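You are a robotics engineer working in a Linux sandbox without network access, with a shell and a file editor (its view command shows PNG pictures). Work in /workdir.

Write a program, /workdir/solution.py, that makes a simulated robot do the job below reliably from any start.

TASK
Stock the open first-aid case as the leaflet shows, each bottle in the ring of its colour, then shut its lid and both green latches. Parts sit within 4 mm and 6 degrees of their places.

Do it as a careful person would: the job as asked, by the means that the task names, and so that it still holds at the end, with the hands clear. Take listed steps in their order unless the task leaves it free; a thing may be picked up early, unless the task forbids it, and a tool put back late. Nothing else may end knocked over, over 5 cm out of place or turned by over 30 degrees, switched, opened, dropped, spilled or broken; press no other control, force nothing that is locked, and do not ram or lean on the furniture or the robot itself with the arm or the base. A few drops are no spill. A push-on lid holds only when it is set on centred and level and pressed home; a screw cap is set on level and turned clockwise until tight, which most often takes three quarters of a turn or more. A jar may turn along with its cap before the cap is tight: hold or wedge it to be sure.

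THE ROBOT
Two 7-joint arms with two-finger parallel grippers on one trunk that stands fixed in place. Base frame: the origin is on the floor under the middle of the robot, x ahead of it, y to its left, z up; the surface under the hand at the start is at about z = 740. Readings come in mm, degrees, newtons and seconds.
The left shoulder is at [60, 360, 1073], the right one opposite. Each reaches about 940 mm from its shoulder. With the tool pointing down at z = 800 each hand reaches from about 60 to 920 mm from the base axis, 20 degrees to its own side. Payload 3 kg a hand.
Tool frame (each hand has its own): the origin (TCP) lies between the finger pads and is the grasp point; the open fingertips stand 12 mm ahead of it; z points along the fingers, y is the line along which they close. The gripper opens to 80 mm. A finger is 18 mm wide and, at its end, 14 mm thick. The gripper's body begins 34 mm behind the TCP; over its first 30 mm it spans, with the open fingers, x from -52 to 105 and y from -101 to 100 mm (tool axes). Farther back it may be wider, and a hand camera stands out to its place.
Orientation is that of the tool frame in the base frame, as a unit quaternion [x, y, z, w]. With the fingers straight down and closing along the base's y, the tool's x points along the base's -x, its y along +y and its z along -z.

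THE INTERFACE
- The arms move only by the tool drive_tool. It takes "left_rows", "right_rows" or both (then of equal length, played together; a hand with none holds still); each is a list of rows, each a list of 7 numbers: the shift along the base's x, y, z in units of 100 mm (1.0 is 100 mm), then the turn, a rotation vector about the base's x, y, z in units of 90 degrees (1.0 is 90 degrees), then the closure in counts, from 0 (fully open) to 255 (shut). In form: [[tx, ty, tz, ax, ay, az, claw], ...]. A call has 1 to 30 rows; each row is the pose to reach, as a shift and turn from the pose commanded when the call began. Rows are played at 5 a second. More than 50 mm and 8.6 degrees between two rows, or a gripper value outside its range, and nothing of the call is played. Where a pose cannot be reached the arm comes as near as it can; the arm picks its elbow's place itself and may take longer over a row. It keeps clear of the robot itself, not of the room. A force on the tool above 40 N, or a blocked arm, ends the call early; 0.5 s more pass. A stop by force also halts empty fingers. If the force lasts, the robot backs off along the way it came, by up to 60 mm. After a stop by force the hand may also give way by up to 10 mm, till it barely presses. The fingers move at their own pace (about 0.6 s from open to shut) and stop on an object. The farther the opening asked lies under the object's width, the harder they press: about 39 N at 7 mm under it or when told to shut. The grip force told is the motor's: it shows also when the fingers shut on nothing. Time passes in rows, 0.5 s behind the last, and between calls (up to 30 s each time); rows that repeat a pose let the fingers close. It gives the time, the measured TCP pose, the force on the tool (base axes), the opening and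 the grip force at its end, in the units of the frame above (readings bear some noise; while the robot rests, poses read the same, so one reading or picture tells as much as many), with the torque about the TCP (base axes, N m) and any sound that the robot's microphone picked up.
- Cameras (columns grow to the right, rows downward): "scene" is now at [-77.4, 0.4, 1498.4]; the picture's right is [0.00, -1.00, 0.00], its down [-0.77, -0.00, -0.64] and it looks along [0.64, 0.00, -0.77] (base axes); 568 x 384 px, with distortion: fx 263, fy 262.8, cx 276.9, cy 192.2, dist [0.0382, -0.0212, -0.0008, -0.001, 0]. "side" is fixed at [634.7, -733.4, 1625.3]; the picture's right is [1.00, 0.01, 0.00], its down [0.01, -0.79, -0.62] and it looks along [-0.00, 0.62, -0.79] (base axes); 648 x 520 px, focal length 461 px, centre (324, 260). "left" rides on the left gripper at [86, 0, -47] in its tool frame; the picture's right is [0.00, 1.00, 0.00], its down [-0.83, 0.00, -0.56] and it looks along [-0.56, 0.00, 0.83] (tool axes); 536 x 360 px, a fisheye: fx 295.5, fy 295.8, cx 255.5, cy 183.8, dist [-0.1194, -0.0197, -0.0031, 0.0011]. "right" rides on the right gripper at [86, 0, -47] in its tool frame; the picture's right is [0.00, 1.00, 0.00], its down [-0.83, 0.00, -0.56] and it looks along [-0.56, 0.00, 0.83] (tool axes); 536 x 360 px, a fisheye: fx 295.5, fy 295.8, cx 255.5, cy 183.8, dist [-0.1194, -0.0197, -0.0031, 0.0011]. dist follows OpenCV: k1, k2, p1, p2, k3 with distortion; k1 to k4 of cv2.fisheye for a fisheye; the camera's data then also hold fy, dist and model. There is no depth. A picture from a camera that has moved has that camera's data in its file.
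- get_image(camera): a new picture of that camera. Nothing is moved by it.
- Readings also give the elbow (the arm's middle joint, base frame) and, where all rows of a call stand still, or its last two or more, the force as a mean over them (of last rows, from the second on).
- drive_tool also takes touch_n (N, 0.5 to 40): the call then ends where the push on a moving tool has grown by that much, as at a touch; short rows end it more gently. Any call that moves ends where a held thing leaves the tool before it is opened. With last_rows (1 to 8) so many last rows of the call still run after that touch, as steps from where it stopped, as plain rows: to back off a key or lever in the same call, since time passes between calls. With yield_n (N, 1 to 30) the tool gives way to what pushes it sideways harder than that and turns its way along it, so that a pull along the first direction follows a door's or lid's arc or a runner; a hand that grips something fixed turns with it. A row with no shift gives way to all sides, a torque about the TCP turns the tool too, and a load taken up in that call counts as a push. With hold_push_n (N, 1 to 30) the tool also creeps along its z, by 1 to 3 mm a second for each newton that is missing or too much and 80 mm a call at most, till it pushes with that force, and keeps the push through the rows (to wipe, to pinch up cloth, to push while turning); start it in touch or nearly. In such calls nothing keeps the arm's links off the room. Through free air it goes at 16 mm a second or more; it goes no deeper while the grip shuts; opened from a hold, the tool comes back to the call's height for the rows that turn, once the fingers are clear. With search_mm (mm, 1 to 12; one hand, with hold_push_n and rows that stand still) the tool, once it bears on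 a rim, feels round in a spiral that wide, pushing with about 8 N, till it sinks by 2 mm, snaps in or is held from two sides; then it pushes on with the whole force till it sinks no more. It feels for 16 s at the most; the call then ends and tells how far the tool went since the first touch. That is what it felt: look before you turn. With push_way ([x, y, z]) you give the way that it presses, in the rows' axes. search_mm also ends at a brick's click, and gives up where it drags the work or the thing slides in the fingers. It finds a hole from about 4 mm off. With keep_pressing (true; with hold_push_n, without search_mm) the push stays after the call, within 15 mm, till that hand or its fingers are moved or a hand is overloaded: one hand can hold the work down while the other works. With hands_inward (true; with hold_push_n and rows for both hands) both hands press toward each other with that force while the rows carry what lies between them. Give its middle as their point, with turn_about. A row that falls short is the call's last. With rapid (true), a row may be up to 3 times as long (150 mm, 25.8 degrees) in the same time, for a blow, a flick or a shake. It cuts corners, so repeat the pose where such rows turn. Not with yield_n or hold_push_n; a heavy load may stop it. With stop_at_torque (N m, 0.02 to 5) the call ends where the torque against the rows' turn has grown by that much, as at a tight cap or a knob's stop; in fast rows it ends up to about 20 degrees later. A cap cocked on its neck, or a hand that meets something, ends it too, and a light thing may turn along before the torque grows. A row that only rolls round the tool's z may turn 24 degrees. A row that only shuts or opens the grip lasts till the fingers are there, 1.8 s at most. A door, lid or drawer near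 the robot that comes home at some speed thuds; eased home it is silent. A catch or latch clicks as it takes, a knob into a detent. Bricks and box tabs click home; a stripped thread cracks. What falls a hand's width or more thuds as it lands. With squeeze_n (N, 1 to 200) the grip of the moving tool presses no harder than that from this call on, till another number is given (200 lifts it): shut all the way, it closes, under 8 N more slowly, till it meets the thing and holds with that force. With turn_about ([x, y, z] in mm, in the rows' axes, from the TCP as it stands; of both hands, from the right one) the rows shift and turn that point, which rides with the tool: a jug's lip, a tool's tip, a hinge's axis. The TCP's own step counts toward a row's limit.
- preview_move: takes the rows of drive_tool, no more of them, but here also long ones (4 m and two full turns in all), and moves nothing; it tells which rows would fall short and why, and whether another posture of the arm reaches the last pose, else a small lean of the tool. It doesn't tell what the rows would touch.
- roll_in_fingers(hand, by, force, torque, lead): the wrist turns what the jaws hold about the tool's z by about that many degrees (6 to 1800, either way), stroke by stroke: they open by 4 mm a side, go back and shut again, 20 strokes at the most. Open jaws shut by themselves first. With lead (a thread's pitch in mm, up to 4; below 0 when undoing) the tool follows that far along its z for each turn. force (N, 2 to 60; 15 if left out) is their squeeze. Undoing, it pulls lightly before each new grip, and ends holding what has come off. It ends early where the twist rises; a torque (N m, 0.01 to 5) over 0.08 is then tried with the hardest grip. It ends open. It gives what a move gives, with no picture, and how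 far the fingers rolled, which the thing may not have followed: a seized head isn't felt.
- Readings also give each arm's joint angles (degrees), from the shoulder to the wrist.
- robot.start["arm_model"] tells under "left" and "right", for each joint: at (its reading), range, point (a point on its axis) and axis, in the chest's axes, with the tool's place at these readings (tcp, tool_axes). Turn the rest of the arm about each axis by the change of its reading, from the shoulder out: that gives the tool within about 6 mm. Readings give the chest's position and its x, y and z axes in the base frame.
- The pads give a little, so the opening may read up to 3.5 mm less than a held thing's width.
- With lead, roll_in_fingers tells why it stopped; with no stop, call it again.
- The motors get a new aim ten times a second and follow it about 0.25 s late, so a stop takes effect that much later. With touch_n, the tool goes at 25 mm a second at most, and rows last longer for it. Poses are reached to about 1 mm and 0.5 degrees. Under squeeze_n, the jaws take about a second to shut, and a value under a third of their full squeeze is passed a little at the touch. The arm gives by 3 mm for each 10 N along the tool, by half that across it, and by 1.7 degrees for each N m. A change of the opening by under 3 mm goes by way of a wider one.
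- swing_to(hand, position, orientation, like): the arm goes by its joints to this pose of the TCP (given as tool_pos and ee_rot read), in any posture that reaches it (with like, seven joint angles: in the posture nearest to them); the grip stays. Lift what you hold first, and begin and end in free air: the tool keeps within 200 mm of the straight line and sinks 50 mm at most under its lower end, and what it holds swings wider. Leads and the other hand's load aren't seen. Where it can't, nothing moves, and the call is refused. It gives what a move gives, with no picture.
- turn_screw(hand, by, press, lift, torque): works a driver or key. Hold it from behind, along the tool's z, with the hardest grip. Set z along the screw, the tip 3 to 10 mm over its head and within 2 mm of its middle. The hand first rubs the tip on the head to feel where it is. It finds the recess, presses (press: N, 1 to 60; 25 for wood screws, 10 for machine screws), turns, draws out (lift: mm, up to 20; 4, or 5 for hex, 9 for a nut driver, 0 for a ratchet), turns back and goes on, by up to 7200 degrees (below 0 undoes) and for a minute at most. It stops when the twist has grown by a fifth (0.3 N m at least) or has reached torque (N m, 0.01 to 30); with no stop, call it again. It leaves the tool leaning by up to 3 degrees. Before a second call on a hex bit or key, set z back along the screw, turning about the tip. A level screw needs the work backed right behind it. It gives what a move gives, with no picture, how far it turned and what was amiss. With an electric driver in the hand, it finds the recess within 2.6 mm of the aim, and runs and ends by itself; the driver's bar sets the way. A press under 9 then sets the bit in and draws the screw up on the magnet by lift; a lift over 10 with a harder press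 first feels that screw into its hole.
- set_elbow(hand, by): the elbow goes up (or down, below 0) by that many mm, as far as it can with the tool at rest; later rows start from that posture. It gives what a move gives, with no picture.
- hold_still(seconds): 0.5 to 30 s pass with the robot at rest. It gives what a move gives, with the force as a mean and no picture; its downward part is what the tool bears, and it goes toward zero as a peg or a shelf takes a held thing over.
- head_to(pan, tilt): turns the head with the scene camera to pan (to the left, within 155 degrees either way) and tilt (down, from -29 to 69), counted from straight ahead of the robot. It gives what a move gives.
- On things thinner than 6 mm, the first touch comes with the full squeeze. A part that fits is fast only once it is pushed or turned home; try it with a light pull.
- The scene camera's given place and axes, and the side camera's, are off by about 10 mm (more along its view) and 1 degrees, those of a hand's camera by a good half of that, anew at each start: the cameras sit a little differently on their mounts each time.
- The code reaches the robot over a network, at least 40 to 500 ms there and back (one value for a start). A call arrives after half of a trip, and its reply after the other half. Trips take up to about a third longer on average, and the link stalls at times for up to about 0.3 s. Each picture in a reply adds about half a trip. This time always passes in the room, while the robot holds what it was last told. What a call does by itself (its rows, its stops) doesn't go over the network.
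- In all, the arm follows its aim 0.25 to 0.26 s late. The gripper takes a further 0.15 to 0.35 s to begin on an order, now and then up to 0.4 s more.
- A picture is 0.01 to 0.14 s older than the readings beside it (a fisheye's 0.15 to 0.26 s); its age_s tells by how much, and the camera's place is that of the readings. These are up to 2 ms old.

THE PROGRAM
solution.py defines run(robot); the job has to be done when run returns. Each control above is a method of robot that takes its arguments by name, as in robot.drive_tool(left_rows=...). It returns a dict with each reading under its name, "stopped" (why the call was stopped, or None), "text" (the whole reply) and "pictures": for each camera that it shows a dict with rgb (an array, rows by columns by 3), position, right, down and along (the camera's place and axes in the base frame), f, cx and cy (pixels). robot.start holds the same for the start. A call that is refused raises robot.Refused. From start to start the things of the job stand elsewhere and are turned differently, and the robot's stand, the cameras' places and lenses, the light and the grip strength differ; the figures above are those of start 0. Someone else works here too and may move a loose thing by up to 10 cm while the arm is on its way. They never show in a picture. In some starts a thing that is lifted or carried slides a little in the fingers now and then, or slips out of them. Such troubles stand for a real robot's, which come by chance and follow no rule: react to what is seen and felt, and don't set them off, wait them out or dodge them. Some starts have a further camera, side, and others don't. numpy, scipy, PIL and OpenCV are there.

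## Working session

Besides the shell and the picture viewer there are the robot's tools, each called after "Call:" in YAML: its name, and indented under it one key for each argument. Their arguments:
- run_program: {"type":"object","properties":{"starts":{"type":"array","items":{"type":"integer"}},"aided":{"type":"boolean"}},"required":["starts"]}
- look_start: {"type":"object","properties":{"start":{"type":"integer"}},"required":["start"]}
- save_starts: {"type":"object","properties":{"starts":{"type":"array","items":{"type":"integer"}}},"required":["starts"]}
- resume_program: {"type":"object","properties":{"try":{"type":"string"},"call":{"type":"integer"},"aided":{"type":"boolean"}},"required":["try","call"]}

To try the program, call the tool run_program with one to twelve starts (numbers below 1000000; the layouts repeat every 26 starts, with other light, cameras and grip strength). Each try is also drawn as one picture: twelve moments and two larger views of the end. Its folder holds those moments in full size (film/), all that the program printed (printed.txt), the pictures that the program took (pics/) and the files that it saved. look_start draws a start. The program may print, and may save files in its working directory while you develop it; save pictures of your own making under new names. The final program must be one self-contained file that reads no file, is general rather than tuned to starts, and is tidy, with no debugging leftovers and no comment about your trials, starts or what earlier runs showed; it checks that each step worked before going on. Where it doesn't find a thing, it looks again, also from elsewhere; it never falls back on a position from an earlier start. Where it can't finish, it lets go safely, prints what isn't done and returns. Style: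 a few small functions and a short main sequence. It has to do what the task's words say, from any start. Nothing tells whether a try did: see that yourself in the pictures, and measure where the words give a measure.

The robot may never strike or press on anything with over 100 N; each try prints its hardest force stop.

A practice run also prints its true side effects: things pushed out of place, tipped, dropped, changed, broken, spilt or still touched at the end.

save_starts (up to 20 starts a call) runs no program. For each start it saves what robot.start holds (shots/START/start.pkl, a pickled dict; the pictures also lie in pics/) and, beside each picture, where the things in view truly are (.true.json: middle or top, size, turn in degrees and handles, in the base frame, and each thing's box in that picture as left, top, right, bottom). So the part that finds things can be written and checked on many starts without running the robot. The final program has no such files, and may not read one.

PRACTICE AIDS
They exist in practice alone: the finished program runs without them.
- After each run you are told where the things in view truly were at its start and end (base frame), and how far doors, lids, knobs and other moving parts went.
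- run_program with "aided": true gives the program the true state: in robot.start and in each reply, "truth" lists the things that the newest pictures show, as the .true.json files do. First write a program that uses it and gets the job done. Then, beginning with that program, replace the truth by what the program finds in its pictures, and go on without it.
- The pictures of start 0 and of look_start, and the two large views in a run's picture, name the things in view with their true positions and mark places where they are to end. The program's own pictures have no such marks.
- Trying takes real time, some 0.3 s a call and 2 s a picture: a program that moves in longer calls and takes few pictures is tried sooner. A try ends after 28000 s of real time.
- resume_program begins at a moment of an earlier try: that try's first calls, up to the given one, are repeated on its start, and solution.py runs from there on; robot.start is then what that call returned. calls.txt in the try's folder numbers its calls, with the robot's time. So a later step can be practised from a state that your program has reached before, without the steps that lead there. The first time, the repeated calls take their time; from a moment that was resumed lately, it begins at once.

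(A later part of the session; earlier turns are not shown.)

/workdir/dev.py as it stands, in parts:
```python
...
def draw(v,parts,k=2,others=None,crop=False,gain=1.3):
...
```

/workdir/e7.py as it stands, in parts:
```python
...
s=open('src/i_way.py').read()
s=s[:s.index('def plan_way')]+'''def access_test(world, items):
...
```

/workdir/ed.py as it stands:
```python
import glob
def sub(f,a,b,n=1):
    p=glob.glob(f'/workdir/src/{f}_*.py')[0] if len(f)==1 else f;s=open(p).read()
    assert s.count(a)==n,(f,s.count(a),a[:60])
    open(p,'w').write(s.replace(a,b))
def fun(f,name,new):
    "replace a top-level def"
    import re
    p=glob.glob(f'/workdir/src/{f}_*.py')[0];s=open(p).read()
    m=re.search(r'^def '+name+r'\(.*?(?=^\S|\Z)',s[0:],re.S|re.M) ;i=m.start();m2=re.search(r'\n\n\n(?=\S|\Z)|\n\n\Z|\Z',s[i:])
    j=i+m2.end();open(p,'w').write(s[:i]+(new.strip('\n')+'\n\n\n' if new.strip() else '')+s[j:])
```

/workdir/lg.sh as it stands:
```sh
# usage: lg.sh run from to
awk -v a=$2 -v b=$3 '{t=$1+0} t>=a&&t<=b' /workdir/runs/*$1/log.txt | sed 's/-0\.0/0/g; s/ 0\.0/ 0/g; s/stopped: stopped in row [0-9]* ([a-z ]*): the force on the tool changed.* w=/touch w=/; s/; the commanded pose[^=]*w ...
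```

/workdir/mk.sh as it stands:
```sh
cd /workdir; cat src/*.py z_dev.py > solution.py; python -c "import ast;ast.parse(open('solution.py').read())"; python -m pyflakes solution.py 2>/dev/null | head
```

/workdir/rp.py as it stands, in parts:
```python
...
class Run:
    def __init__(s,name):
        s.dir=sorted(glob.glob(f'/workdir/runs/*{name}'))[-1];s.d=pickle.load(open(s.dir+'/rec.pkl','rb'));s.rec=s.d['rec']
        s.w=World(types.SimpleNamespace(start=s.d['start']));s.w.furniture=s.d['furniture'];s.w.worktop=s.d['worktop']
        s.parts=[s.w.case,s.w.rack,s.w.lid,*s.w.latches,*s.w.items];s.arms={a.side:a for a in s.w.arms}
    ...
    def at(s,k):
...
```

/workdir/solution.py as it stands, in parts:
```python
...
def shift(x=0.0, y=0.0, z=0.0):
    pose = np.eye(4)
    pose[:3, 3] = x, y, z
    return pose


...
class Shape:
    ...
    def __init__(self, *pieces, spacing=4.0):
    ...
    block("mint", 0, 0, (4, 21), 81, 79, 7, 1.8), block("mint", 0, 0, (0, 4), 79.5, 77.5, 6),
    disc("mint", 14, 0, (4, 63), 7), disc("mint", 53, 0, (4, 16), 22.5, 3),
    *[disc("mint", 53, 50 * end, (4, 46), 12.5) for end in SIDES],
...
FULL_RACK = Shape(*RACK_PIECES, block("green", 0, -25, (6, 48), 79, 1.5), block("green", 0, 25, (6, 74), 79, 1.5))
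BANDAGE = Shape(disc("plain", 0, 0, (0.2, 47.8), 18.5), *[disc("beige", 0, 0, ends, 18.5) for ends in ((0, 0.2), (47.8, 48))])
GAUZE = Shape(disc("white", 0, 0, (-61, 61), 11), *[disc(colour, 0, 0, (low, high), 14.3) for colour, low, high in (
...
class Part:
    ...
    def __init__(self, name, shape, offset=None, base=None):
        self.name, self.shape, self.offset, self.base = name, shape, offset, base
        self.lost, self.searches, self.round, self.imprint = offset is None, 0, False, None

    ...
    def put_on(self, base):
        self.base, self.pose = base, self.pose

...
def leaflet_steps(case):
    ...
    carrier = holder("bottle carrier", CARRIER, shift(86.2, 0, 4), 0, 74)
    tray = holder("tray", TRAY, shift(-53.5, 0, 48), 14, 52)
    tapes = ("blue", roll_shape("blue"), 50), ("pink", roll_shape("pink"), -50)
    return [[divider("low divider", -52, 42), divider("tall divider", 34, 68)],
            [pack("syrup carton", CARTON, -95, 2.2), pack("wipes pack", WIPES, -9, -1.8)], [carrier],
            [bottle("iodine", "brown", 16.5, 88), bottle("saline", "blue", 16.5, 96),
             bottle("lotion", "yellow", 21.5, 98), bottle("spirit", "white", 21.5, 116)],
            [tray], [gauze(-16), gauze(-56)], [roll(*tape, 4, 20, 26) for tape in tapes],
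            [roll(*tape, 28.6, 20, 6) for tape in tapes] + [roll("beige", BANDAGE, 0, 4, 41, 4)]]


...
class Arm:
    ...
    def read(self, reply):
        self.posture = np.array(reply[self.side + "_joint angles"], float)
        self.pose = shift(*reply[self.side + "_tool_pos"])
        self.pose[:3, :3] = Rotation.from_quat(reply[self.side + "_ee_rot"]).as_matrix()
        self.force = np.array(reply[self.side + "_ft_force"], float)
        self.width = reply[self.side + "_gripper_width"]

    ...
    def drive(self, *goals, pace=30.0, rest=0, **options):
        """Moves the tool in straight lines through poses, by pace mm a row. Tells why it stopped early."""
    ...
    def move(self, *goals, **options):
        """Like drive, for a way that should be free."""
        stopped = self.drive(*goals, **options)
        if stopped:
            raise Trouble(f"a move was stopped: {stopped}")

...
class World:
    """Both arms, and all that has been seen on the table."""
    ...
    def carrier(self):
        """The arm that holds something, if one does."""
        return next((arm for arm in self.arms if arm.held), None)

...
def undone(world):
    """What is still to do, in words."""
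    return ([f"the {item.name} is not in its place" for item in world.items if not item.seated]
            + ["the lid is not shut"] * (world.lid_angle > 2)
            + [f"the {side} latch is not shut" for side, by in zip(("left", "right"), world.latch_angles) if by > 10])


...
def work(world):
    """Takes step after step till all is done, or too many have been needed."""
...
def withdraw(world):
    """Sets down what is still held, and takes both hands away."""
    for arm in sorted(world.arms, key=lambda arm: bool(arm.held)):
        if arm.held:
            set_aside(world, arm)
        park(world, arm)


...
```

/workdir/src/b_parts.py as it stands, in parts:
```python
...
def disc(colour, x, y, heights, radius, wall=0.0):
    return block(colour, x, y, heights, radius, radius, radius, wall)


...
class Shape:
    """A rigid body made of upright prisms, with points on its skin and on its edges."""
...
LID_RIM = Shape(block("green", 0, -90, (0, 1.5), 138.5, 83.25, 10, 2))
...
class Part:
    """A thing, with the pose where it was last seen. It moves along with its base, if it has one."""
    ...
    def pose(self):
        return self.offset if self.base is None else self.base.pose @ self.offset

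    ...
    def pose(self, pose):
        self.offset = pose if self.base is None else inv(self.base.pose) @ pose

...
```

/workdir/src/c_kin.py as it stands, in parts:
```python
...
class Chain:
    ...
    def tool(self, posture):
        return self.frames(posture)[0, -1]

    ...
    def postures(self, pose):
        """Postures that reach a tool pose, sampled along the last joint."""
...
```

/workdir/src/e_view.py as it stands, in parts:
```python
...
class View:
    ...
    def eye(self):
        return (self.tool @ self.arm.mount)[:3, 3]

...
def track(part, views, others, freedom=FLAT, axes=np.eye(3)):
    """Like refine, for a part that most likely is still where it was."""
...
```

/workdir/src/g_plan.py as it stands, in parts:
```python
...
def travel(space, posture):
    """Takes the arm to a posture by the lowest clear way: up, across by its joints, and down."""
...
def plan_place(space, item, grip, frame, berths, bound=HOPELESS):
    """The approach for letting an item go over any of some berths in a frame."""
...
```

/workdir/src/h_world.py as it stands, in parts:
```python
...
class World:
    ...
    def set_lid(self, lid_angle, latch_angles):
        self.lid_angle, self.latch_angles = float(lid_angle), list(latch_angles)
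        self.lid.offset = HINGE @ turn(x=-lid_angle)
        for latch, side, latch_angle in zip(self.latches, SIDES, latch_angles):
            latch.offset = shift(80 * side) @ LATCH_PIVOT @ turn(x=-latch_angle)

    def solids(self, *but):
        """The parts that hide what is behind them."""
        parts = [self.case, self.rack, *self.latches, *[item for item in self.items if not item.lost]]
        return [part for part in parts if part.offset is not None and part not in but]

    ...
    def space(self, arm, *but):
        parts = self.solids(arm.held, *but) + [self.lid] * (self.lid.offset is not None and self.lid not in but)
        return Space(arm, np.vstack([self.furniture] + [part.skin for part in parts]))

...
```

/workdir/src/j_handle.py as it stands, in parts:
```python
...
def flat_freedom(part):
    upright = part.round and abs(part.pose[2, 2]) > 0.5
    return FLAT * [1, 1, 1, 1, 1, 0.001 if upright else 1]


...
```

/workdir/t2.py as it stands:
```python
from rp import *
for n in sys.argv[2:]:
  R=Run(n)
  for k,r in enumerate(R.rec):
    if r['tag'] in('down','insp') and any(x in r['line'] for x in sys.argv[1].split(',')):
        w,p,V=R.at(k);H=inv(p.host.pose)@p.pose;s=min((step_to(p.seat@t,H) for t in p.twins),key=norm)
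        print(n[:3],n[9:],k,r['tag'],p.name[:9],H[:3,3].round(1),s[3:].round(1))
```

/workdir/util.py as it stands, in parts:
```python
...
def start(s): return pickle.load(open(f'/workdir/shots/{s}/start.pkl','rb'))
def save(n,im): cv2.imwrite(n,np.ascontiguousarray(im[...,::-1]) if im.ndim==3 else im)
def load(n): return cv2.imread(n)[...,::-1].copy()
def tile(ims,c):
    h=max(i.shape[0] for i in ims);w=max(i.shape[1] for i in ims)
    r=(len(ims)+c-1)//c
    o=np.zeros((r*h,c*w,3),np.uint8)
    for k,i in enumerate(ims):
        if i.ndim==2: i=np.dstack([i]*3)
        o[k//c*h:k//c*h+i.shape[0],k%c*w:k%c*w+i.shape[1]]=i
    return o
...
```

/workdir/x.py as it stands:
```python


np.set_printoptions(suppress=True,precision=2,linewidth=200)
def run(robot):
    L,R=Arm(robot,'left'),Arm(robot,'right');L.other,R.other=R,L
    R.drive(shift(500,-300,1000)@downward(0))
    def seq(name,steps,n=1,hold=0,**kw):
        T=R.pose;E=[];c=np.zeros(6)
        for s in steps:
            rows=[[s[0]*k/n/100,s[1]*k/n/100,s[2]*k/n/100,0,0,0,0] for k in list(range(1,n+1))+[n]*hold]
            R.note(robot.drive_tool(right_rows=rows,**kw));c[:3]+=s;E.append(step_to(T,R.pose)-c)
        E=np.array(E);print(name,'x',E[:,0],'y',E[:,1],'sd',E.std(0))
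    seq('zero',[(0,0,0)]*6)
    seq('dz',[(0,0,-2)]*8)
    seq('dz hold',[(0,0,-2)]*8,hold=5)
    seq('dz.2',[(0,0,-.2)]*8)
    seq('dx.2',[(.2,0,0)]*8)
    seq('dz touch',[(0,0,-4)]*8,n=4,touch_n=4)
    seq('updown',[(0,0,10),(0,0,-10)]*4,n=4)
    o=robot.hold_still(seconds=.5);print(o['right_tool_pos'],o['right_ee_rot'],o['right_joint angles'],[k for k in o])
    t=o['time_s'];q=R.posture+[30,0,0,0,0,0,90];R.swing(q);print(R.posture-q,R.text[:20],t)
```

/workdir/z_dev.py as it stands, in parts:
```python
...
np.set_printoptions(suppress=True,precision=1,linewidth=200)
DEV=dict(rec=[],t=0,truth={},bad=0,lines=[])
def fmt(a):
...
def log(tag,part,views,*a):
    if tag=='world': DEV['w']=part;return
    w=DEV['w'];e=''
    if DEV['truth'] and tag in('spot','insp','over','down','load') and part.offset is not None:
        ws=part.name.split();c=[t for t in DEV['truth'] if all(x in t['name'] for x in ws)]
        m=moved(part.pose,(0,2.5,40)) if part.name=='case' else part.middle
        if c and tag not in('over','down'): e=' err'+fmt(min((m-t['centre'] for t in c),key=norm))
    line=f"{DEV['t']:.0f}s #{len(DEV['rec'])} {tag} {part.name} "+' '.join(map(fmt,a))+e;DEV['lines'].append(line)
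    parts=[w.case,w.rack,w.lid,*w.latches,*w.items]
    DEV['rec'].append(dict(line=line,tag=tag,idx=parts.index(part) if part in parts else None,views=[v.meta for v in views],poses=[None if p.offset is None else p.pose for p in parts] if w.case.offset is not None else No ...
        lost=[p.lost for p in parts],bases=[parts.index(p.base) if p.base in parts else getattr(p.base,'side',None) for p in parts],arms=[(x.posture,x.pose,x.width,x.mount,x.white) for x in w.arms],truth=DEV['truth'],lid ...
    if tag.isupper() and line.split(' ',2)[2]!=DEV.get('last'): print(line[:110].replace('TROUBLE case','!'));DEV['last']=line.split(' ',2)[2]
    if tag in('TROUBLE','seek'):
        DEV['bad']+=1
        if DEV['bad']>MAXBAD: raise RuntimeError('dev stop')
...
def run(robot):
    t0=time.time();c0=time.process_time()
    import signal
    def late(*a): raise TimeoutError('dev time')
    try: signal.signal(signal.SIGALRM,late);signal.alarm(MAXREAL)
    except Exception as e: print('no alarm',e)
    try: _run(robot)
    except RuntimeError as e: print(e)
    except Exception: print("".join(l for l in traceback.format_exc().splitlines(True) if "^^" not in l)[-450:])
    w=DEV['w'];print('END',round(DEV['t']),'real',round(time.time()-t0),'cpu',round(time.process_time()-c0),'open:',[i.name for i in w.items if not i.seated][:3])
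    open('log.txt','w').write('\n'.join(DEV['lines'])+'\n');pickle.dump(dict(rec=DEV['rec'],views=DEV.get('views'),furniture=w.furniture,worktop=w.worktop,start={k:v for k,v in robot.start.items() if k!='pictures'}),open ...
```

View /workdir/v1.png

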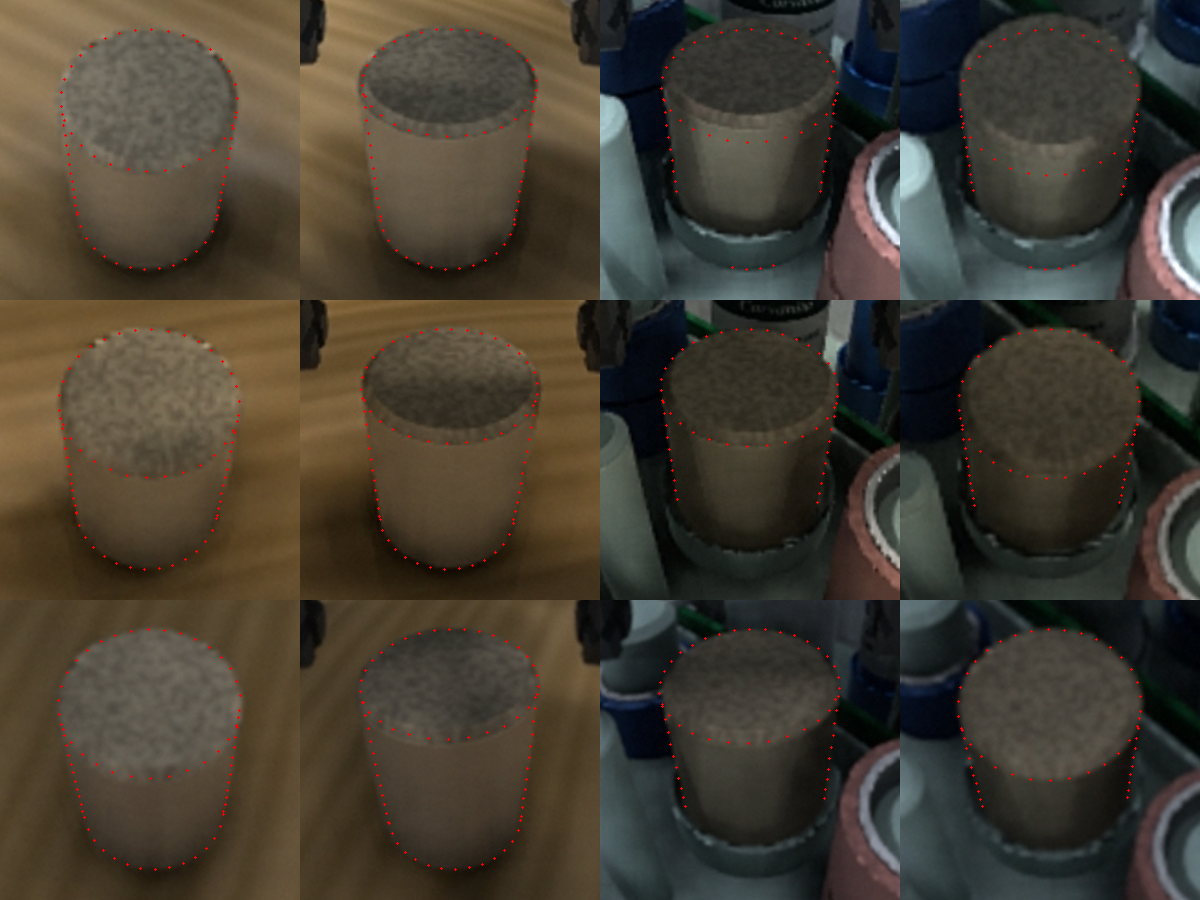

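```bash
cd /workdir && cat > t5.py <<'E'
from rp import *
import dev;dev.log=lambda *a:None
Rs=[Run(n) for n in ['022_start0','022_start8','022_start6','021_start5']]
for r,h,c in [(18,50,1.5),(18,50,2),(18,50,2.5),(18.5,50,2),(18,51,2),(18,49,1.5),(17.7,50,2)]:
    sh=Shape(disc("plain",0,0,(c,h-c),r),*[disc("beige",0,0,e,r-c) for e in((0,.2),(h-.2,h))]);S=[];I=[];M=[]
    for R in Rs:
        for k in [k for k,x in enumerate(R.rec) if 'beige' in x['line'] and x['tag'] in('spot','insp')][:3]:
            w,p,V=R.at(k);p.shape=sh
            if R.rec[k]['tag']=='insp':
                p.pose=p.host.pose@p.seat;I.append(track(p,V,w.solids(p),flat_freedom(p)));M.append((inv(p.host.pose@p.seat)@p.pose)[:2,3].round(1))
            else: S.append(track(p,V,w.solids(p),flat_freedom(p)))
    print(r,h,c,np.mean(S).round(2),np.round(I,2),*M)
E
python t5.py; grep -h "grip beige" runs/022*/log.txt; python t2.py beige 022_start0 022_start8
```

```text
18 50 1.5 0.37 [0.4  0.39 0.37 0.41] [-0.5  0.7] [-0.7  0.4] [-3.5 -4.4] [-3.7 -3.9]
18 50 2 0.37 [0.47 0.42 0.33 0.4 ] [-4.1 -4.3] [-0.4  1. ] [-3.7 -4.7] [ 1.  -0.5]
18 50 2.5 0.35 [0.45 0.4  0.34 0.45] [-4.  -4.2] [-0.4  1.2] [-0.7  1. ] [-4.  -4.2]
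18.5 50 2 0.45 [0.41 0.44 0.33 0.4 ] [-0.4  0.1] [-0.6 -0.2] [-0.2  0.2] [-0.6 -0.9]
18 51 2 0.38 [0.39 0.41 0.27 0.41] [-0.7  0.5] [-0.9  0.3] [-0.8 -0.1] [-3.7 -4.1]
18 49 1.5 0.36 [0.39 0.4  0.34 0.41] [-0.1  1.3] [-0.2  1.5] [-3.4 -4.3] [-3.2 -3.3]
17.7 50 2 0.37 [0.37 0.41 0.3  0.43] [-0.6  1.2] [-1.5  0.2] [0.9 0.6] [-4.3 -4.4]
1307s #317 grip beige roll 37.10 [0.1 0.2 -0.1 -0.1 -0.1 0.3] 168
1363s #334 grip beige roll 37.10 [0.2 -0.2 0.1 -0.0 -0.0 0.1] 136
1290s #294 grip beige roll 37.30 [-0.3 0.3 0.3 -0.1 0.1 -0.1] 104
1242s #290 grip beige roll 37.00 [-0.9 -0.2 -0.6 -0.1 -0.3 -0.1] 169
1301s #307 grip beige roll 36.50 [0.2 0.7 0.6 0.1 0.2 -0.1] 70
022 0 327 down beige rol [53.7  0.2  3.8] [ 0.  -0.2  0.1]
022 0 330 insp beige rol [50.3 -3.   4. ] [-0. -0. -0.]
022 0 341 down beige rol [52.7 -0.1 17.2] [-0.  -0.   0.2]
022 0 345 down beige rol [53.1  0.  16.6] [-0.  -0.  -0.4]
022 0 349 down beige rol [52.3 -0.2 17.5] [-0.  -0.   0.1]
022 0 353 down beige rol [54.  -0.5 16.6] [-0.  -0.   0.1]
022 0 357 down beige rol [53.3  0.1 16.4] [-0.  -0.   0.1]
022 0 361 down beige rol [52.5  1.  16.2] [-0. -0.  0.]
022 0 365 down beige rol [51.5 -1.5 18.2] [-0.  -0.   0.1]
022 0 369 down beige rol [53.5 -1.4 17.7] [-0.  -0.   0.1]
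022 0 373 down beige rol [54.5 -0.8 16.9] [-0.  -0.  -0.4]
022 0 380 down beige rol [55.3  0.5  4.1] [0.  0.  0.2]
022 0 383 insp beige rol [54.7  0.3  5.7] [-1.1  1.1 -0.7]
022 8 300 down beige rol [53.1 -0.5  3.8] [-0.1  0.2 -0.3]
022 8 303 insp beige rol [51.3 -1.7  6.2] [ 0.2 -0.1 -0.1]
022 8 314 down beige rol [52.4 -0.7 19.2] [ 0.2 -0.1 -0.1]
022 8 321 down beige rol [54.5  0.8  6.3] [-0.3 -0.2 -0.1]
022 8 324 insp beige rol [53.5  0.   4. ] [-0. -0. -0.]
```

```bash
cd /workdir && sed -i 's/^for r,h,c in .*/for r,h,c in [(19,50,2),(19,50,2.5),(19,50,3),(18.75,50,2),(18.75,50,2.5),(19,51,3),(19,51,2.5)]:/' t5.py && python t5.py
```

```text
19 50 2 0.55 [0.7  0.67 0.59 0.67] [ 0.1 -0.2] [-0.1 -0.3] [-0.3 -0.7] [-0.4 -0.2]
19 50 2.5 0.5 [0.6  0.53 0.52 0.6 ] [0.3 0.1] [-0.1 -0.1] [-0.2 -0.5] [-0.1 -0. ]
19 50 3 0.41 [0.51 0.52 0.39 0.51] [0.8 0.5] [0.4 0.4] [ 0.  -0.2] [0.1 0.2]
18.75 50 2 0.55 [0.55 0.58 0.45 0.54] [-0.  -0.2] [-0.3 -0.4] [-0.2 -0.4] [-0.4 -0.5]
18.75 50 2.5 0.44 [0.39 0.45 0.35 0.43] [0.  0.2] [-0.1  0.1] [-0.3 -0. ] [-0.2 -0.4]
19 51 3 0.48 [0.57 0.57 0.51 0.58] [ 0.1 -0.2] [-0.1 -0.3] [-0.4 -0.8] [-0.4 -0.3]
19 51 2.5 0.48 [0.63 0.59 0.56 0.62] [-0.3 -0.6] [-0.4 -0.6] [-0.6 -1.1] [-0.6 -0.5]
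```

```bash
cd /workdir && python - <<'E'
from ed import *
sub('b','''BANDAGE = Shape(disc("plain", 0, 0, (0.2, 47.8), 18.5), *[disc("beige", 0, 0, ends, 18.5) for ends in ((0, 0.2), (47.8, 48))])''',
'''BANDAGE = Shape(disc("plain", 0, 0, (2, 48), 19), *[disc("beige", 0, 0, ends, 17) for ends in ((0, 0.2), (49.8, 50))])''')
sub('b','disc("mint", 53, 0, (4, 16), 22.5, 3)','disc("mint", 53, 0, (4, 16), 22.5, 2.6)')
sub('b','BANDAGE, 0, 4, 41, 4','BANDAGE, 0, 4, 42, 4')
E
cat > mkres.py <<'E'
"""mkres.py RUN K [extra.py]: builds a solution.py that restores the world of record K; prints the call to resume at"""
import sys,pickle,glob,base64,zlib,os,numpy as np
d=sorted(glob.glob(f'/workdir/runs/*{sys.argv[1]}'))[-1];D=pickle.load(open(d+'/rec.pkl','rb'));r=dict(D['rec'][int(sys.argv[2])]);r['views']=r['truth']=None
t=float(r['line'].split('s')[0]);call=r.get('call')
if call is None: print([l.strip() for l in open(d+'/calls.txt') if abs(float(l.split()[1])-t)<1.1])
else: print('call',call)
st={k:v for k,v in D['start'].items() if k not in('truth',)}
blob=base64.b64encode(zlib.compress(pickle.dumps((r,D['furniture'].astype(np.float32),D['worktop'],st)))).decode()
os.system('sh /workdir/mk.sh')
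open('/workdir/solution.py','a').write(f'''

def restore(robot):
    import base64,zlib,types
    r,fur,top,st=pickle.loads(zlib.decompress(base64.b64decode("{blob}")))
    w=World(types.SimpleNamespace(start=st));w.furniture,w.worktop=fur.astype(float),top;DEV['w']=w;DEV['start']=st;DEV['call']=r.get('call') or 0
    parts=[w.case,w.rack,w.lid,*w.latches,*w.items];arms={{a.side:a for a in w.arms}}
    for a,(q,T,wd,m,wh) in zip(w.arms,r['arms']): a.robot,a.posture,a.pose,a.aim,a.width,a.mount,a.white=robot,q,T,T,wd,m,wh;a.claw=max(255*(1-wd/80),0)
    for p,T,l in zip(parts,r['poses'],r['lost']): p.base,p.offset,p.lost=None,T,l
    for p,b in zip(parts,r['bases']):
        if b is not None:
            p.put_on(arms[b] if isinstance(b,str) else parts[b])
            if isinstance(b,str): arms[b].held=p;arms[b].claw=255.
    for a,aim in zip(w.arms,r.get('aims',())): a.aim,a.claw=aim
    w.lid_angle,w.latch_angles=r['lid']
    return w
def _run(robot):
    world=restore(robot)
    work(world);withdraw(world);print(undone(world))
'''+(open(sys.argv[3]).read() if sys.argv[3:] else ''))
E
python - <<'E'
from ed import *
f='/workdir/z_dev.py'
sub(f,"lid=(w.lid_angle,w.latch_angles)))","lid=(w.lid_angle,w.latch_angles),call=DEV['call'],aims=[(x.aim,x.claw) for x in w.arms]))")
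sub(f,"bad=0,lines=[])","bad=0,lines=[],call=0)\nclass Counted:\n    def __init__(s,r): s.r=r;s.start=r.start;s.Refused=r.Refused\n    def __getattr__(s,n): DEV['call']+=1;return getattr(s.r,n)")
sub(f,"try: _run(robot)","try: _run(Counted(robot))")
sub(f,"for k,v in robot.start.items() if k!='pictures'}","for k,v in DEV.get('start',robot.start).items() if k!='pictures'}")
sub('d','''        self.force = np.array(reply[self.side + "_ft_force"], float)
''','''        self.force, self.torque = (np.array(reply[self.side + name], float) for name in ("_ft_force", "_ft_torque"))
''')
E
cat > x1.py <<'E'
def _run(robot):
    w=restore(robot);arm=w.carrier();item=arm.held;R=w.case.pose[:3,:3]
    np.set_printoptions(suppress=True,precision=2,linewidth=200)
    def over(h,a): return w.case.pose@shift(*a,h)@item.seat@inv(item.offset)
    arm.move(over(30,(0,0)),pace=2,rest=3)
    for rest in (0,2,4):
        F=[]
        for i in range(6): arm.drive(over(30-.2*i,(0,0)),rest=rest);F.append(np.r_[arm.force,arm.torque*10])
        print(rest,np.mean(F,0),np.std(F,0))
    print(robot.hold_still(seconds=.5)['text'][:500])
    for a in [(-2,0),(2,0),(0,2),(0,-2),(0.5,0)]:
        arm.move(shift(z=5)@arm.aim,over(30,a),pace=2,rest=4);f0,t0=arm.force,arm.torque;print('aside',a)
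        for h in np.arange(28,17,-1.):
            arm.drive(over(h,a),rest=3);H=inv(w.case.pose@item.seat)@item.pose;dt=(arm.torque-t0)@R
            print(h,H[:3,3].round(1),((arm.force-f0)@R).round(1),dt)
            if norm(dt)>.09: break
E
python mkres.py 022_start0 149 x1.py
```

```text
['430 679.4 s drive_tool', '431 680.4 s hold_still', '432 680.4 s get_image']
```

Call:
resume_program:
  try: "022_start0"
  call: 432

```text
start 0: the program ran to its end; ended at 743 s after 45 calls; force stops 0; side effects: fa tray is still touched; picture: runs/023_start0/film.png
truly, at the start (base frame, mm): first-aid case middle [509.0, 0.0, 780.0], turned 138.0 degrees; low divider middle [721.0, 187.0, 767.0], turned -92.0 degrees; tall divider middle [771.0, 186.0, 780.0], turned -92.0 degrees; chest syrup carton middle [387.0, 412.0, 760.0], turned 52.0 degrees; blue wipes pack middle [632.0, 489.0, 754.0], turned -157.0 degrees; spirit bottle middle [651.0, -289.0, 798.0], turned 60.0 degrees; lotion bottle middle [634.0, -381.0, 789.0], turned -168.0 degrees; saline bottle middle [688.0, -203.0, 788.0], turned 80.0 degrees; iodine bottle middle [900.0, -403.0, 784.0], turned -116.0 degrees; bottle carrier middle [791.0, -221.0, 784.0], turned 178.0 degrees; sleeved gauze bandage middle [490.0, -244.0, 754.0], turned -157.0 degrees; sleeved gauze bandage middle [568.0, -275.0, 754.0], turned 176.0 degrees; pink strapping roll middle [794.0, -404.0, 752.0], turned -74.0 degrees; pink strapping roll middle [724.0, -452.0, 752.0], turned -52.0 degrees; blue strapping roll middle [430.0, -505.0, 752.0], turned 118.0 degrees; blue strapping roll middle [340.0, -251.0, 752.0], turned 149.0 degrees
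truly, at the end (base frame, mm): first-aid case middle [511.0, 0.0, 780.0], turned 138.0 degrees; low divider middle [551.0, -33.0, 765.0], turned -132.0 degrees; tall divider middle [488.0, 25.0, 778.0], turned -132.0 degrees; blue wipes pack middle [520.0, -5.0, 758.0], turned 138.0 degrees; spirit bottle middle [432.0, 8.0, 806.0], turned 107.0 degrees; lotion bottle middle [469.0, 112.0, 797.0], turned -121.0 degrees; saline bottle middle [413.0, 59.0, 796.0], turned -158.0 degrees; iodine bottle middle [488.0, 61.0, 792.0], turned 38.0 degrees; bottle carrier middle [450.0, 59.0, 788.0], turned 138.0 degrees; sleeved gauze bandage middle [490.0, -244.0, 754.0], turned -157.0 degrees; sleeved gauze bandage middle [568.0, -275.0, 754.0], turned 176.0 degrees; pink strapping roll middle [794.0, -404.0, 752.0], turned -74.0 degrees; pink strapping roll middle [724.0, -452.0, 752.0], turned -52.0 degrees; blue strapping roll middle [430.0, -505.0, 752.0], turned 118.0 degrees; blue strapping roll middle [340.0, -251.0, 752.0], turned 149.0 degrees; elastic bandage middle [777.0, -30.0, 765.0], turned 102.0 degrees
0 [-0.38  0.35 -1.5   0.15  0.02 -0.15] [0.35 0.45 0.48 0.13 0.13 0.25]
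2 [-0.18  0.1  -1.3   0.03  0.13  0.07] [0.49 0.51 0.26 0.18 0.16 0.11]
4 [ 0.12 -0.02 -1.33 -0.02  0.05  0.02] [0.57 0.49 0.35 0.18 0.21 0.18]
time_s: 703.5
left_tool_pos: [541.8, -25.2, 869.7]
left_ee_rot: [0.933, -0.36, -0.001, -0.002]
left_ft_force: [-0.4, -0.2, -1.8]
left_mean force: [-0.01, -0.05, -1.3]
left_ft_torque: [-0.01, 0.02, 0.01]
left_gripper_width: 13.9
left_finger_force: 38.8
left_joint angles: [18.3, 29.1, 21.3, 112.1, -15.5, 41.7, -173.4]
left_elbow: [259.8, 260.3, 1310.2]
right_tool_pos: [329.9, -379.8, 1230.1]
right_ee_rot: [0.001, 1.0, 0.002, 0.0]
right_ft_force: [0.1, -0.4, -0.6]
right_mean force: [-0.14, -0.05, 0
aside (-2, 0)
28.0 [-1.7 -1.1 28.1] [-0.6  0.2  0.9] [0.01 0.02 0.01]
27.0 [-1.8 -0.8 27.4] [-0.3 -0.1  0.9] [ 0.03  0.13 -0.04]
aside (2, 0)
28.0 [ 2.2 -0.7 27.7] [-0.7  0.   0.2] [-0.05  0.04 -0.05]
27.0 [ 2.2 -0.7 27.3] [ 0.2 -0.9 -0.7] [-0.07  0.05 -0.05]
aside (0, 2)
28.0 [ 0.2  1.  28.1] [0.8 0.6 0.1] [0.08 0.   0.  ]
27.0 [ 0.5  1.1 27.8] [0.1 1.6 0.1] [ 0.06 -0.05  0.02]
26.0 [ 0.3  1.3 27.4] [ 0.7 -1.   2.3] [ 0.25  0.02 -0.04]
aside (0, -2)
28.0 [ 0.7 -2.8 28. ] [-0.5 -0.5 -0. ] [0.02 0.05 0.02]
27.0 [ 0.6 -3.  27.9] [-0.8  0.1  2.2] [-0.11 -0.11  0.02]
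aside (0.5, 0)
28.0 [ 1.  -1.  28.3] [ 0.4 -0.2 -0.5] [-0.06 -0.03  0.01]
27.0 [ 0.5 -0.6 27.3] [ 0.5 -0.7  0.2] [-0.03 -0.01  0.02]
26.0 [ 0.4 -0.8 26.3] [ 0.2 -0.1 -0.8] [ 0.01 -0.01  0.06]
25.0 [ 0.2 -0.6 25.5] [-0.6 -1.7  0.3] [-0.05 -0.02  0.01]
24.0 [ 0.3 -0.5 24.2] [1.2 0.  0.1] [-0.02 -0.05  0.02]
23.0 [ 0.3 -0.5 22.8] [0.6 0.1 0.3] [-0.03  0.   -0.  ]
22.0 [ 0.5 -0.5 21.8] [-0.5  0.4 -0.3] [-0.06  0.   -0.  ]
21.0 [ 0.6 -0.6 21.2] [ 0.3 -0.7 -0.2] [-0.02 -0.02  0.03]
20.0 [ 0.6 -0.6 20.8] [ 0.5  0.5 -0.1] [-0.   -0.03  0.07]
19.0 [ 0.4 -0.6 19.6] [ 0.2  0.8 -0.1] [-0.04 -0.03  0.03]
18.0 [ 0.2 -0.7 18. ] [ 0.5 -0.2 -0.2] [-0.07  0.02  0.01]
END 743 real 34 cpu 0 open: ['tray', 'gauze bandage', 'gauze bandage']
```

```bash
cd /workdir; grep -h " stock " runs/02[12]*/log.txt | awk '{print $NF}' | tr '\n' ' '; grep -ah "stopped" runs/022_start0/log.txt | head -1; grep -aE " (lid|pinch|home|latch) |heard" runs/022_start0/log.txt | tail -14 | cut -c1-130; cat > t6.py <<'E'
from rp import *
import dev;dev.log=lambda *a:None
ims=[]
R=Run('022_start0');w,p,V=R.at(385);w.set_lid(104,[73.5,73.5]);rim=Part('r',LID_RIM,np.eye(4),w.lid)
ims+=[draw(v,[rim,*w.latches],1,[w.case]) for v in V]
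w,p,V=R.at(387);w.set_lid(104,[73.5,73.5]);ims+=[draw(v,[rim,*w.latches],1,[w.case]) for v in V]
R=Run('022_start8')
for k in(331,337):
    w,p,V=R.at(k);rim=Part('r',LID_RIM,np.eye(4),w.lid);ims+=[draw(v,[rim,*w.latches],1,[w.case]) for v in V[:2 if k==331 else 1]]
save('v1.png',tile(ims,3))
E
python t6.py
```

```text
105.00 105.00 106.00 105.00 105.00 106.00 105.00 105.00 105.00 105.00 105.00 106.00 313s stopped: stopped in row 7 (right hand): the force on the tool changed by as much as was asked; the commanded pose now lies on the row's line, as far along as the tool got w=0.1 at [580.3, -60.8, 796.2]
2202s #458 home case [-80.2 162.6 269.6] [0.6 0.6 1.3] 0.00
2231s #460 lid case 0.20 110.00 [np.float64(73.5), np.float64(73.5)]
2253s #462 pinch case right 1.53 0.00 0.44
2253s #463 home case [-79.3 169.2 266.4] [-0.1 -0.1 0.6] 0.00
2281s #465 lid case 0.19 106.00 [np.float64(73.5), np.float64(73.5)]
2304s #467 pinch case left 1.56 44.80 0.76
2325s #468 home case [-79.8 -114.1 109.0] [0.9 0.3 0.0] 44.80
2354s #470 lid case 1.29 0.00 [np.float64(90.0), np.float64(73.5)]
2380s heard: click
2380s #471 latch case left 3.18 1 False [-0.7 -0.5 -0.2 0.0 -0.1 0.0] [2.5 2.3 0.1]
2406s #473 lid case 1.25 0.00 [np.float64(0.0), np.float64(72.0)]
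2429s heard: click
2430s #474 latch case left 3.60 2 False [-0.3 -0.3 -0.3 -0.1 0.2 -0.0] [1.1 -0.7 -0.1]
2455s #476 lid case 1.19 0.00 [np.float64(0.0), np.float64(0.0)]
```

View /workdir/v1.png

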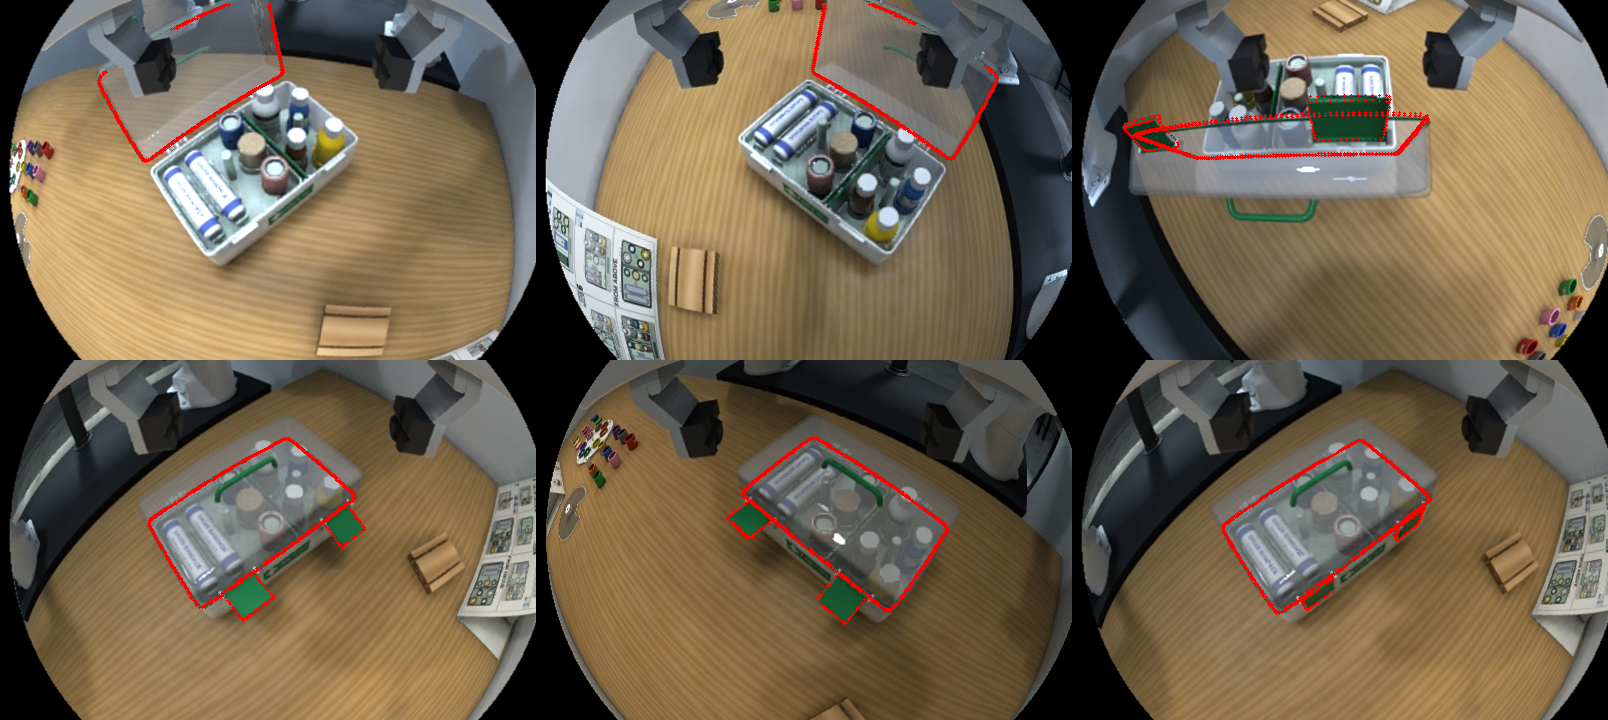

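```bash
cd /workdir && cat runs/*/log.txt | grep -a "stopped: " | sed 's/.*hand): //; s/ w=.*//; s/[0-9.]\+/N/g' | cut -c1-220| sort | uniq -c | sort -rn | head; sh lg.sh 022_start15 1140 1196; awk '$2>1180 && $2<1200' runs/022_start15/calls.txt | tr '\n' ';'; cat > t7.py <<'E'
from rp import *
import dev;dev.log=lambda *a:None
R=Run('022_start15');w,p,V=R.at(233);arm=w.carrier();it=arm.held
print(arm.side,arm.posture,arm.pose[:3,3],arm.other.posture)
ap=plan_place(w.space(arm),it,inv(it.offset),it.host.pose,it.berths);print(ap.cost,ap.postures[0])
arm.move=lambda *a,**k:print('move',[x[:3,3] for x in a])
arm.swing=lambda q:print('swing',q,arm.chain.tool(q)[:3,3],arm.chain.tool(q)[:3,2])
travel(w.space(arm),ap.postures[0]);print(arm.chain.low,arm.chain.high)
E
python t7.py
```

```text
    460 the force on the tool changed by as much as was asked; the commanded pose now lies on the row's line, as far along as the tool got
      4 the held thing left the tool; the commanded pose is now the measured one
      2 Ns #N TROUBLE case a move was stopped: the arm fell short
1142s #221 spot case 0.64 [0.5 -0.1 0 0 0 -0.3] err[-0.6 -0.4 0.2]
1142s #222 spot tray 0.50 [-0.5 0.7 0 0 0 0.3]
1142s #223 load gauze bandage 0.73 0.73 [0.0 0.3 -0.3 0.4 0.4 -0.2] err[0.5 -0.9 -0.7]
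1142s #224 down gauze bandage 0 4 20 0.17 0.53 False
1152s #225 spot case 0.66 [-0.1 0.2 0 0 0 -0.1] err[-0.7 -0.2 0.2]
1152s #226 spot tray 0.54 [0 -0.2 0 0 0 0.1]
1152s #227 insp gauze bandage 0.71 0.86 [-1.0 0.2 0 0 0 0] [1.0 0] 0.77 err[0.0 0.1 0.2]
1152s #228 plan blue roll right True 17.05 [0.0 0 20.0]
1174s #229 spot blue roll 0.76 [1.4 -0.7 0 0 0 0] err[0.1 -0.2 0.3]
1178s #230 spot blue roll 0.67 [-0.2 0.3 0 0 0 0] err[-0.2 0.1 0.3]
1185s #231 grip blue roll 34.80 [0.5 -0.3 0.5 -0.1 0 -0.1] 245
1189s #232 TROUBLE case a swing was refused: it found no way there; nothing moved
1195s #233 TROUBLE case a swing was refused: it found no way there; nothing moved
650 1181.6 s drive_tool;651 1183.5 s drive_tool;652 1184.8 s hold_still;653 1185.0 s get_image;654 1187.4 s drive_tool;655 1189.1 s drive_tool;656 1193.4 s drive_tool;657 1194.6 s hold_still;658 1194.9 s get_image;659 1197.7 s drive_tool;660 1198.9 s hold_still;661 1199.1 s get_image;right [  21.     2.7  -18.5  150.5 -158.8  -30.7   59. ] [ 310.4 -286.1  883.8] [ -5.2 -51.6   0.6 138.5   0.4  93.1  -4.9]
11.32338608558203 [  -1.09   59.13   51.87   73.6   -46.85   78.66 -181.88]
move []
swing [  17.62   -0.96  -20.16  120.47 -130.49   -1.26   -6.24] [ 663.39 -316.52 1119.45] [ 0.86 -0.02 -0.51]
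swing [  14.25   -4.61  -21.82   90.44 -102.19   28.17  -71.48] [ 709.54 -478.99 1520.8 ] [ 0.8  -0.58  0.14]
swing [  10.87   -8.27  -23.48   60.41  -73.88   57.61 -136.72] [ 479.32 -618.85 1770.43] [ 0.38 -0.92  0.09]
swing [  10.21   17.83   16.88   49.81  -57.09   88.04 -164.47] [ 711.83 -271.33 1495.58] [ 0.57 -0.6  -0.56]
swing [   9.55   43.92   57.24   39.21  -40.29  118.48 -192.22] [ 622.79  -20.6  1235.59] [-0.1  -0.14 -0.98]
move [array([665.63,   5.22, 885.61])]
[-164.  -99. -164.    6. -164.  -33. -209.] [164.  99. 164. 174. 164. 179. 119.]
```

```bash
cd /workdir && grep -a "held thing left" runs/*/log.txt | cut -c1-200 | sed 's/stopped.*w=//'; cat > sl.py <<'E'
import sys,re,glob,numpy as np
for n in sys.argv[1:]:
  for d in sorted(glob.glob(f'/workdir/runs/{n}*')):
    out=[];g=0;fresh=False
    for l in open(d+'/log.txt'):
        if ' grip ' in l and 'TROUBLE' not in l: g+=1;fresh=True
        if 'as much as was asked' in l: fresh=False
        m=re.search(r'#(\d+) load ([a-z ]+) ([\d.]+) ([\d.]+) \[(.*?)\]',l)
        if m and fresh:
            v=np.array(m[5].split(),float)
            if np.linalg.norm(v)>2.5: out.append(f"#{m[1]} {m[2][:7]} {m[4]} {v[[0,2,4]]}")
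        if 'left the tool' in l: out.append('OUT')
    print(d[-11:].strip('/'),g,' | '.join(out))
E
python sl.py 022; sh lg.sh 022_start6 1005 1060 | cut -c1-120
```

```text
runs/019_start5/log.txt:269s 0.0 at [599.9, 422.3, 1038.0]
runs/019_start5/log.txt:269s #30 TROUBLE case a move was stopped: stopped in row 7 (left hand): the held thing left the tool; the commanded pose is now the measured one
runs/021_start8/log.txt:427s 0.0 at [489.7, 162.8, 895.7]
runs/022_start5/log.txt:134s 0.0 at [502.0, -79.2, 905.2]
022_start0 19 #86 iodine  0.65 [-7.5  3.6 -3.3]
022_start14 13 #7 low div 0.70 [-3.   0.9  0. ]
022_start15 15 #66 wipes p 0.35 [-0.9  4.4 -3. ] | #68 wipes p 0.67 [0.1 7.4 0.1] | #120 saline  0.33 [ 3.4 -3.4  3. ] | #122 saline  0.46 [ 1.5 14.6  0.2]
022_start5 2 OUT | #15 tall di 0.72 [-0.4  5.3 -0.2]
022_start6 18 #7 low div 0.69 [2.6 0.9 0.3] | #225 blue ro 0.35 [-0.4  1.3  3.3] | #227 blue ro 0.50 [-8.2 -8.9 -6.9] | #234 blue ro 0.40 [  4.7  13.8 -13.3]
022_start8 19 #40 syrup c 0.71 [0.4 6.3 0. ] | #239 pink ro 0.57 [ 1.6  2.3 -2.3] | #241 pink ro 0.59 [0.2 4.9 0.1] | #258 blue ro 0.64 [-3.1  1.4 -0.7]
1011s #218 spot case 0.63 [-3.2 0.3 0 0 0 0.1] err[-3.7 0.1 0.2]
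1011s #219 spot tray 0.38 [4.0 -0.5 0 0 0 0.3]
1011s #220 load blue roll 0.78 0.78 [-0.9 0.1 0.3 -0.3 -0.7 0.1] err[-0.2 -0.4 -0.7]
1014s #221 spot case 0.45 [-1.4 -0.7 0 0 0 0.8] err[-5.0 -0.7 0.2]
1014s #222 spot tray 0.34 [0.5 -0.1 0 0 0 -0.8]
1014s #223 load blue roll 0.72 0.72 [-0.8 0.1 0.2 -0.2 -0.7 0.1] err[-0.6 0.5 -0.5]
1022s #224 spot tray 0.26 [-3.0 -1.4 0 0 0 -2.8]
1022s #225 load blue roll 0.35 0.35 [-0.4 0 1.3 0 3.3 0] err[0.5 0.3 -0.4]
1028s #226 side blue roll [-5.8 -0.2 0 0 0 0.8]
1028s #227 load blue roll 0.39 0.50 [-8.2 0 -8.9 0 -6.9 0] err[0.5 0.3 -0.4]
1028s #228 down blue roll 0 44 14 9.76 13.75 False
1031s #229 TROUBLE case the grip on the blue roll no longer suits
1048s #230 spot case 0.50 [0.9 0.7 0 0 0 -0.7] err[-4.1 0.1 0.2]
1048s #231 spot tray 0.44 [3.2 1.5 0 0 0 3.6]
1048s #232 load blue roll 0.17 0.17 [-0.9 0 0.4 0 -0.1 0] err[-3.3 -3.0 10.4]
1053s #233 side blue roll [-4.7 0.9 0 0 0 0]
1053s #234 load blue roll 0.26 0.40 [4.7 -0.1 13.8 0 -13.3 0] err[-4.1 -2.8 10.4]
1053s #235 TROUBLE case the grip on the blue roll no longer suits
```

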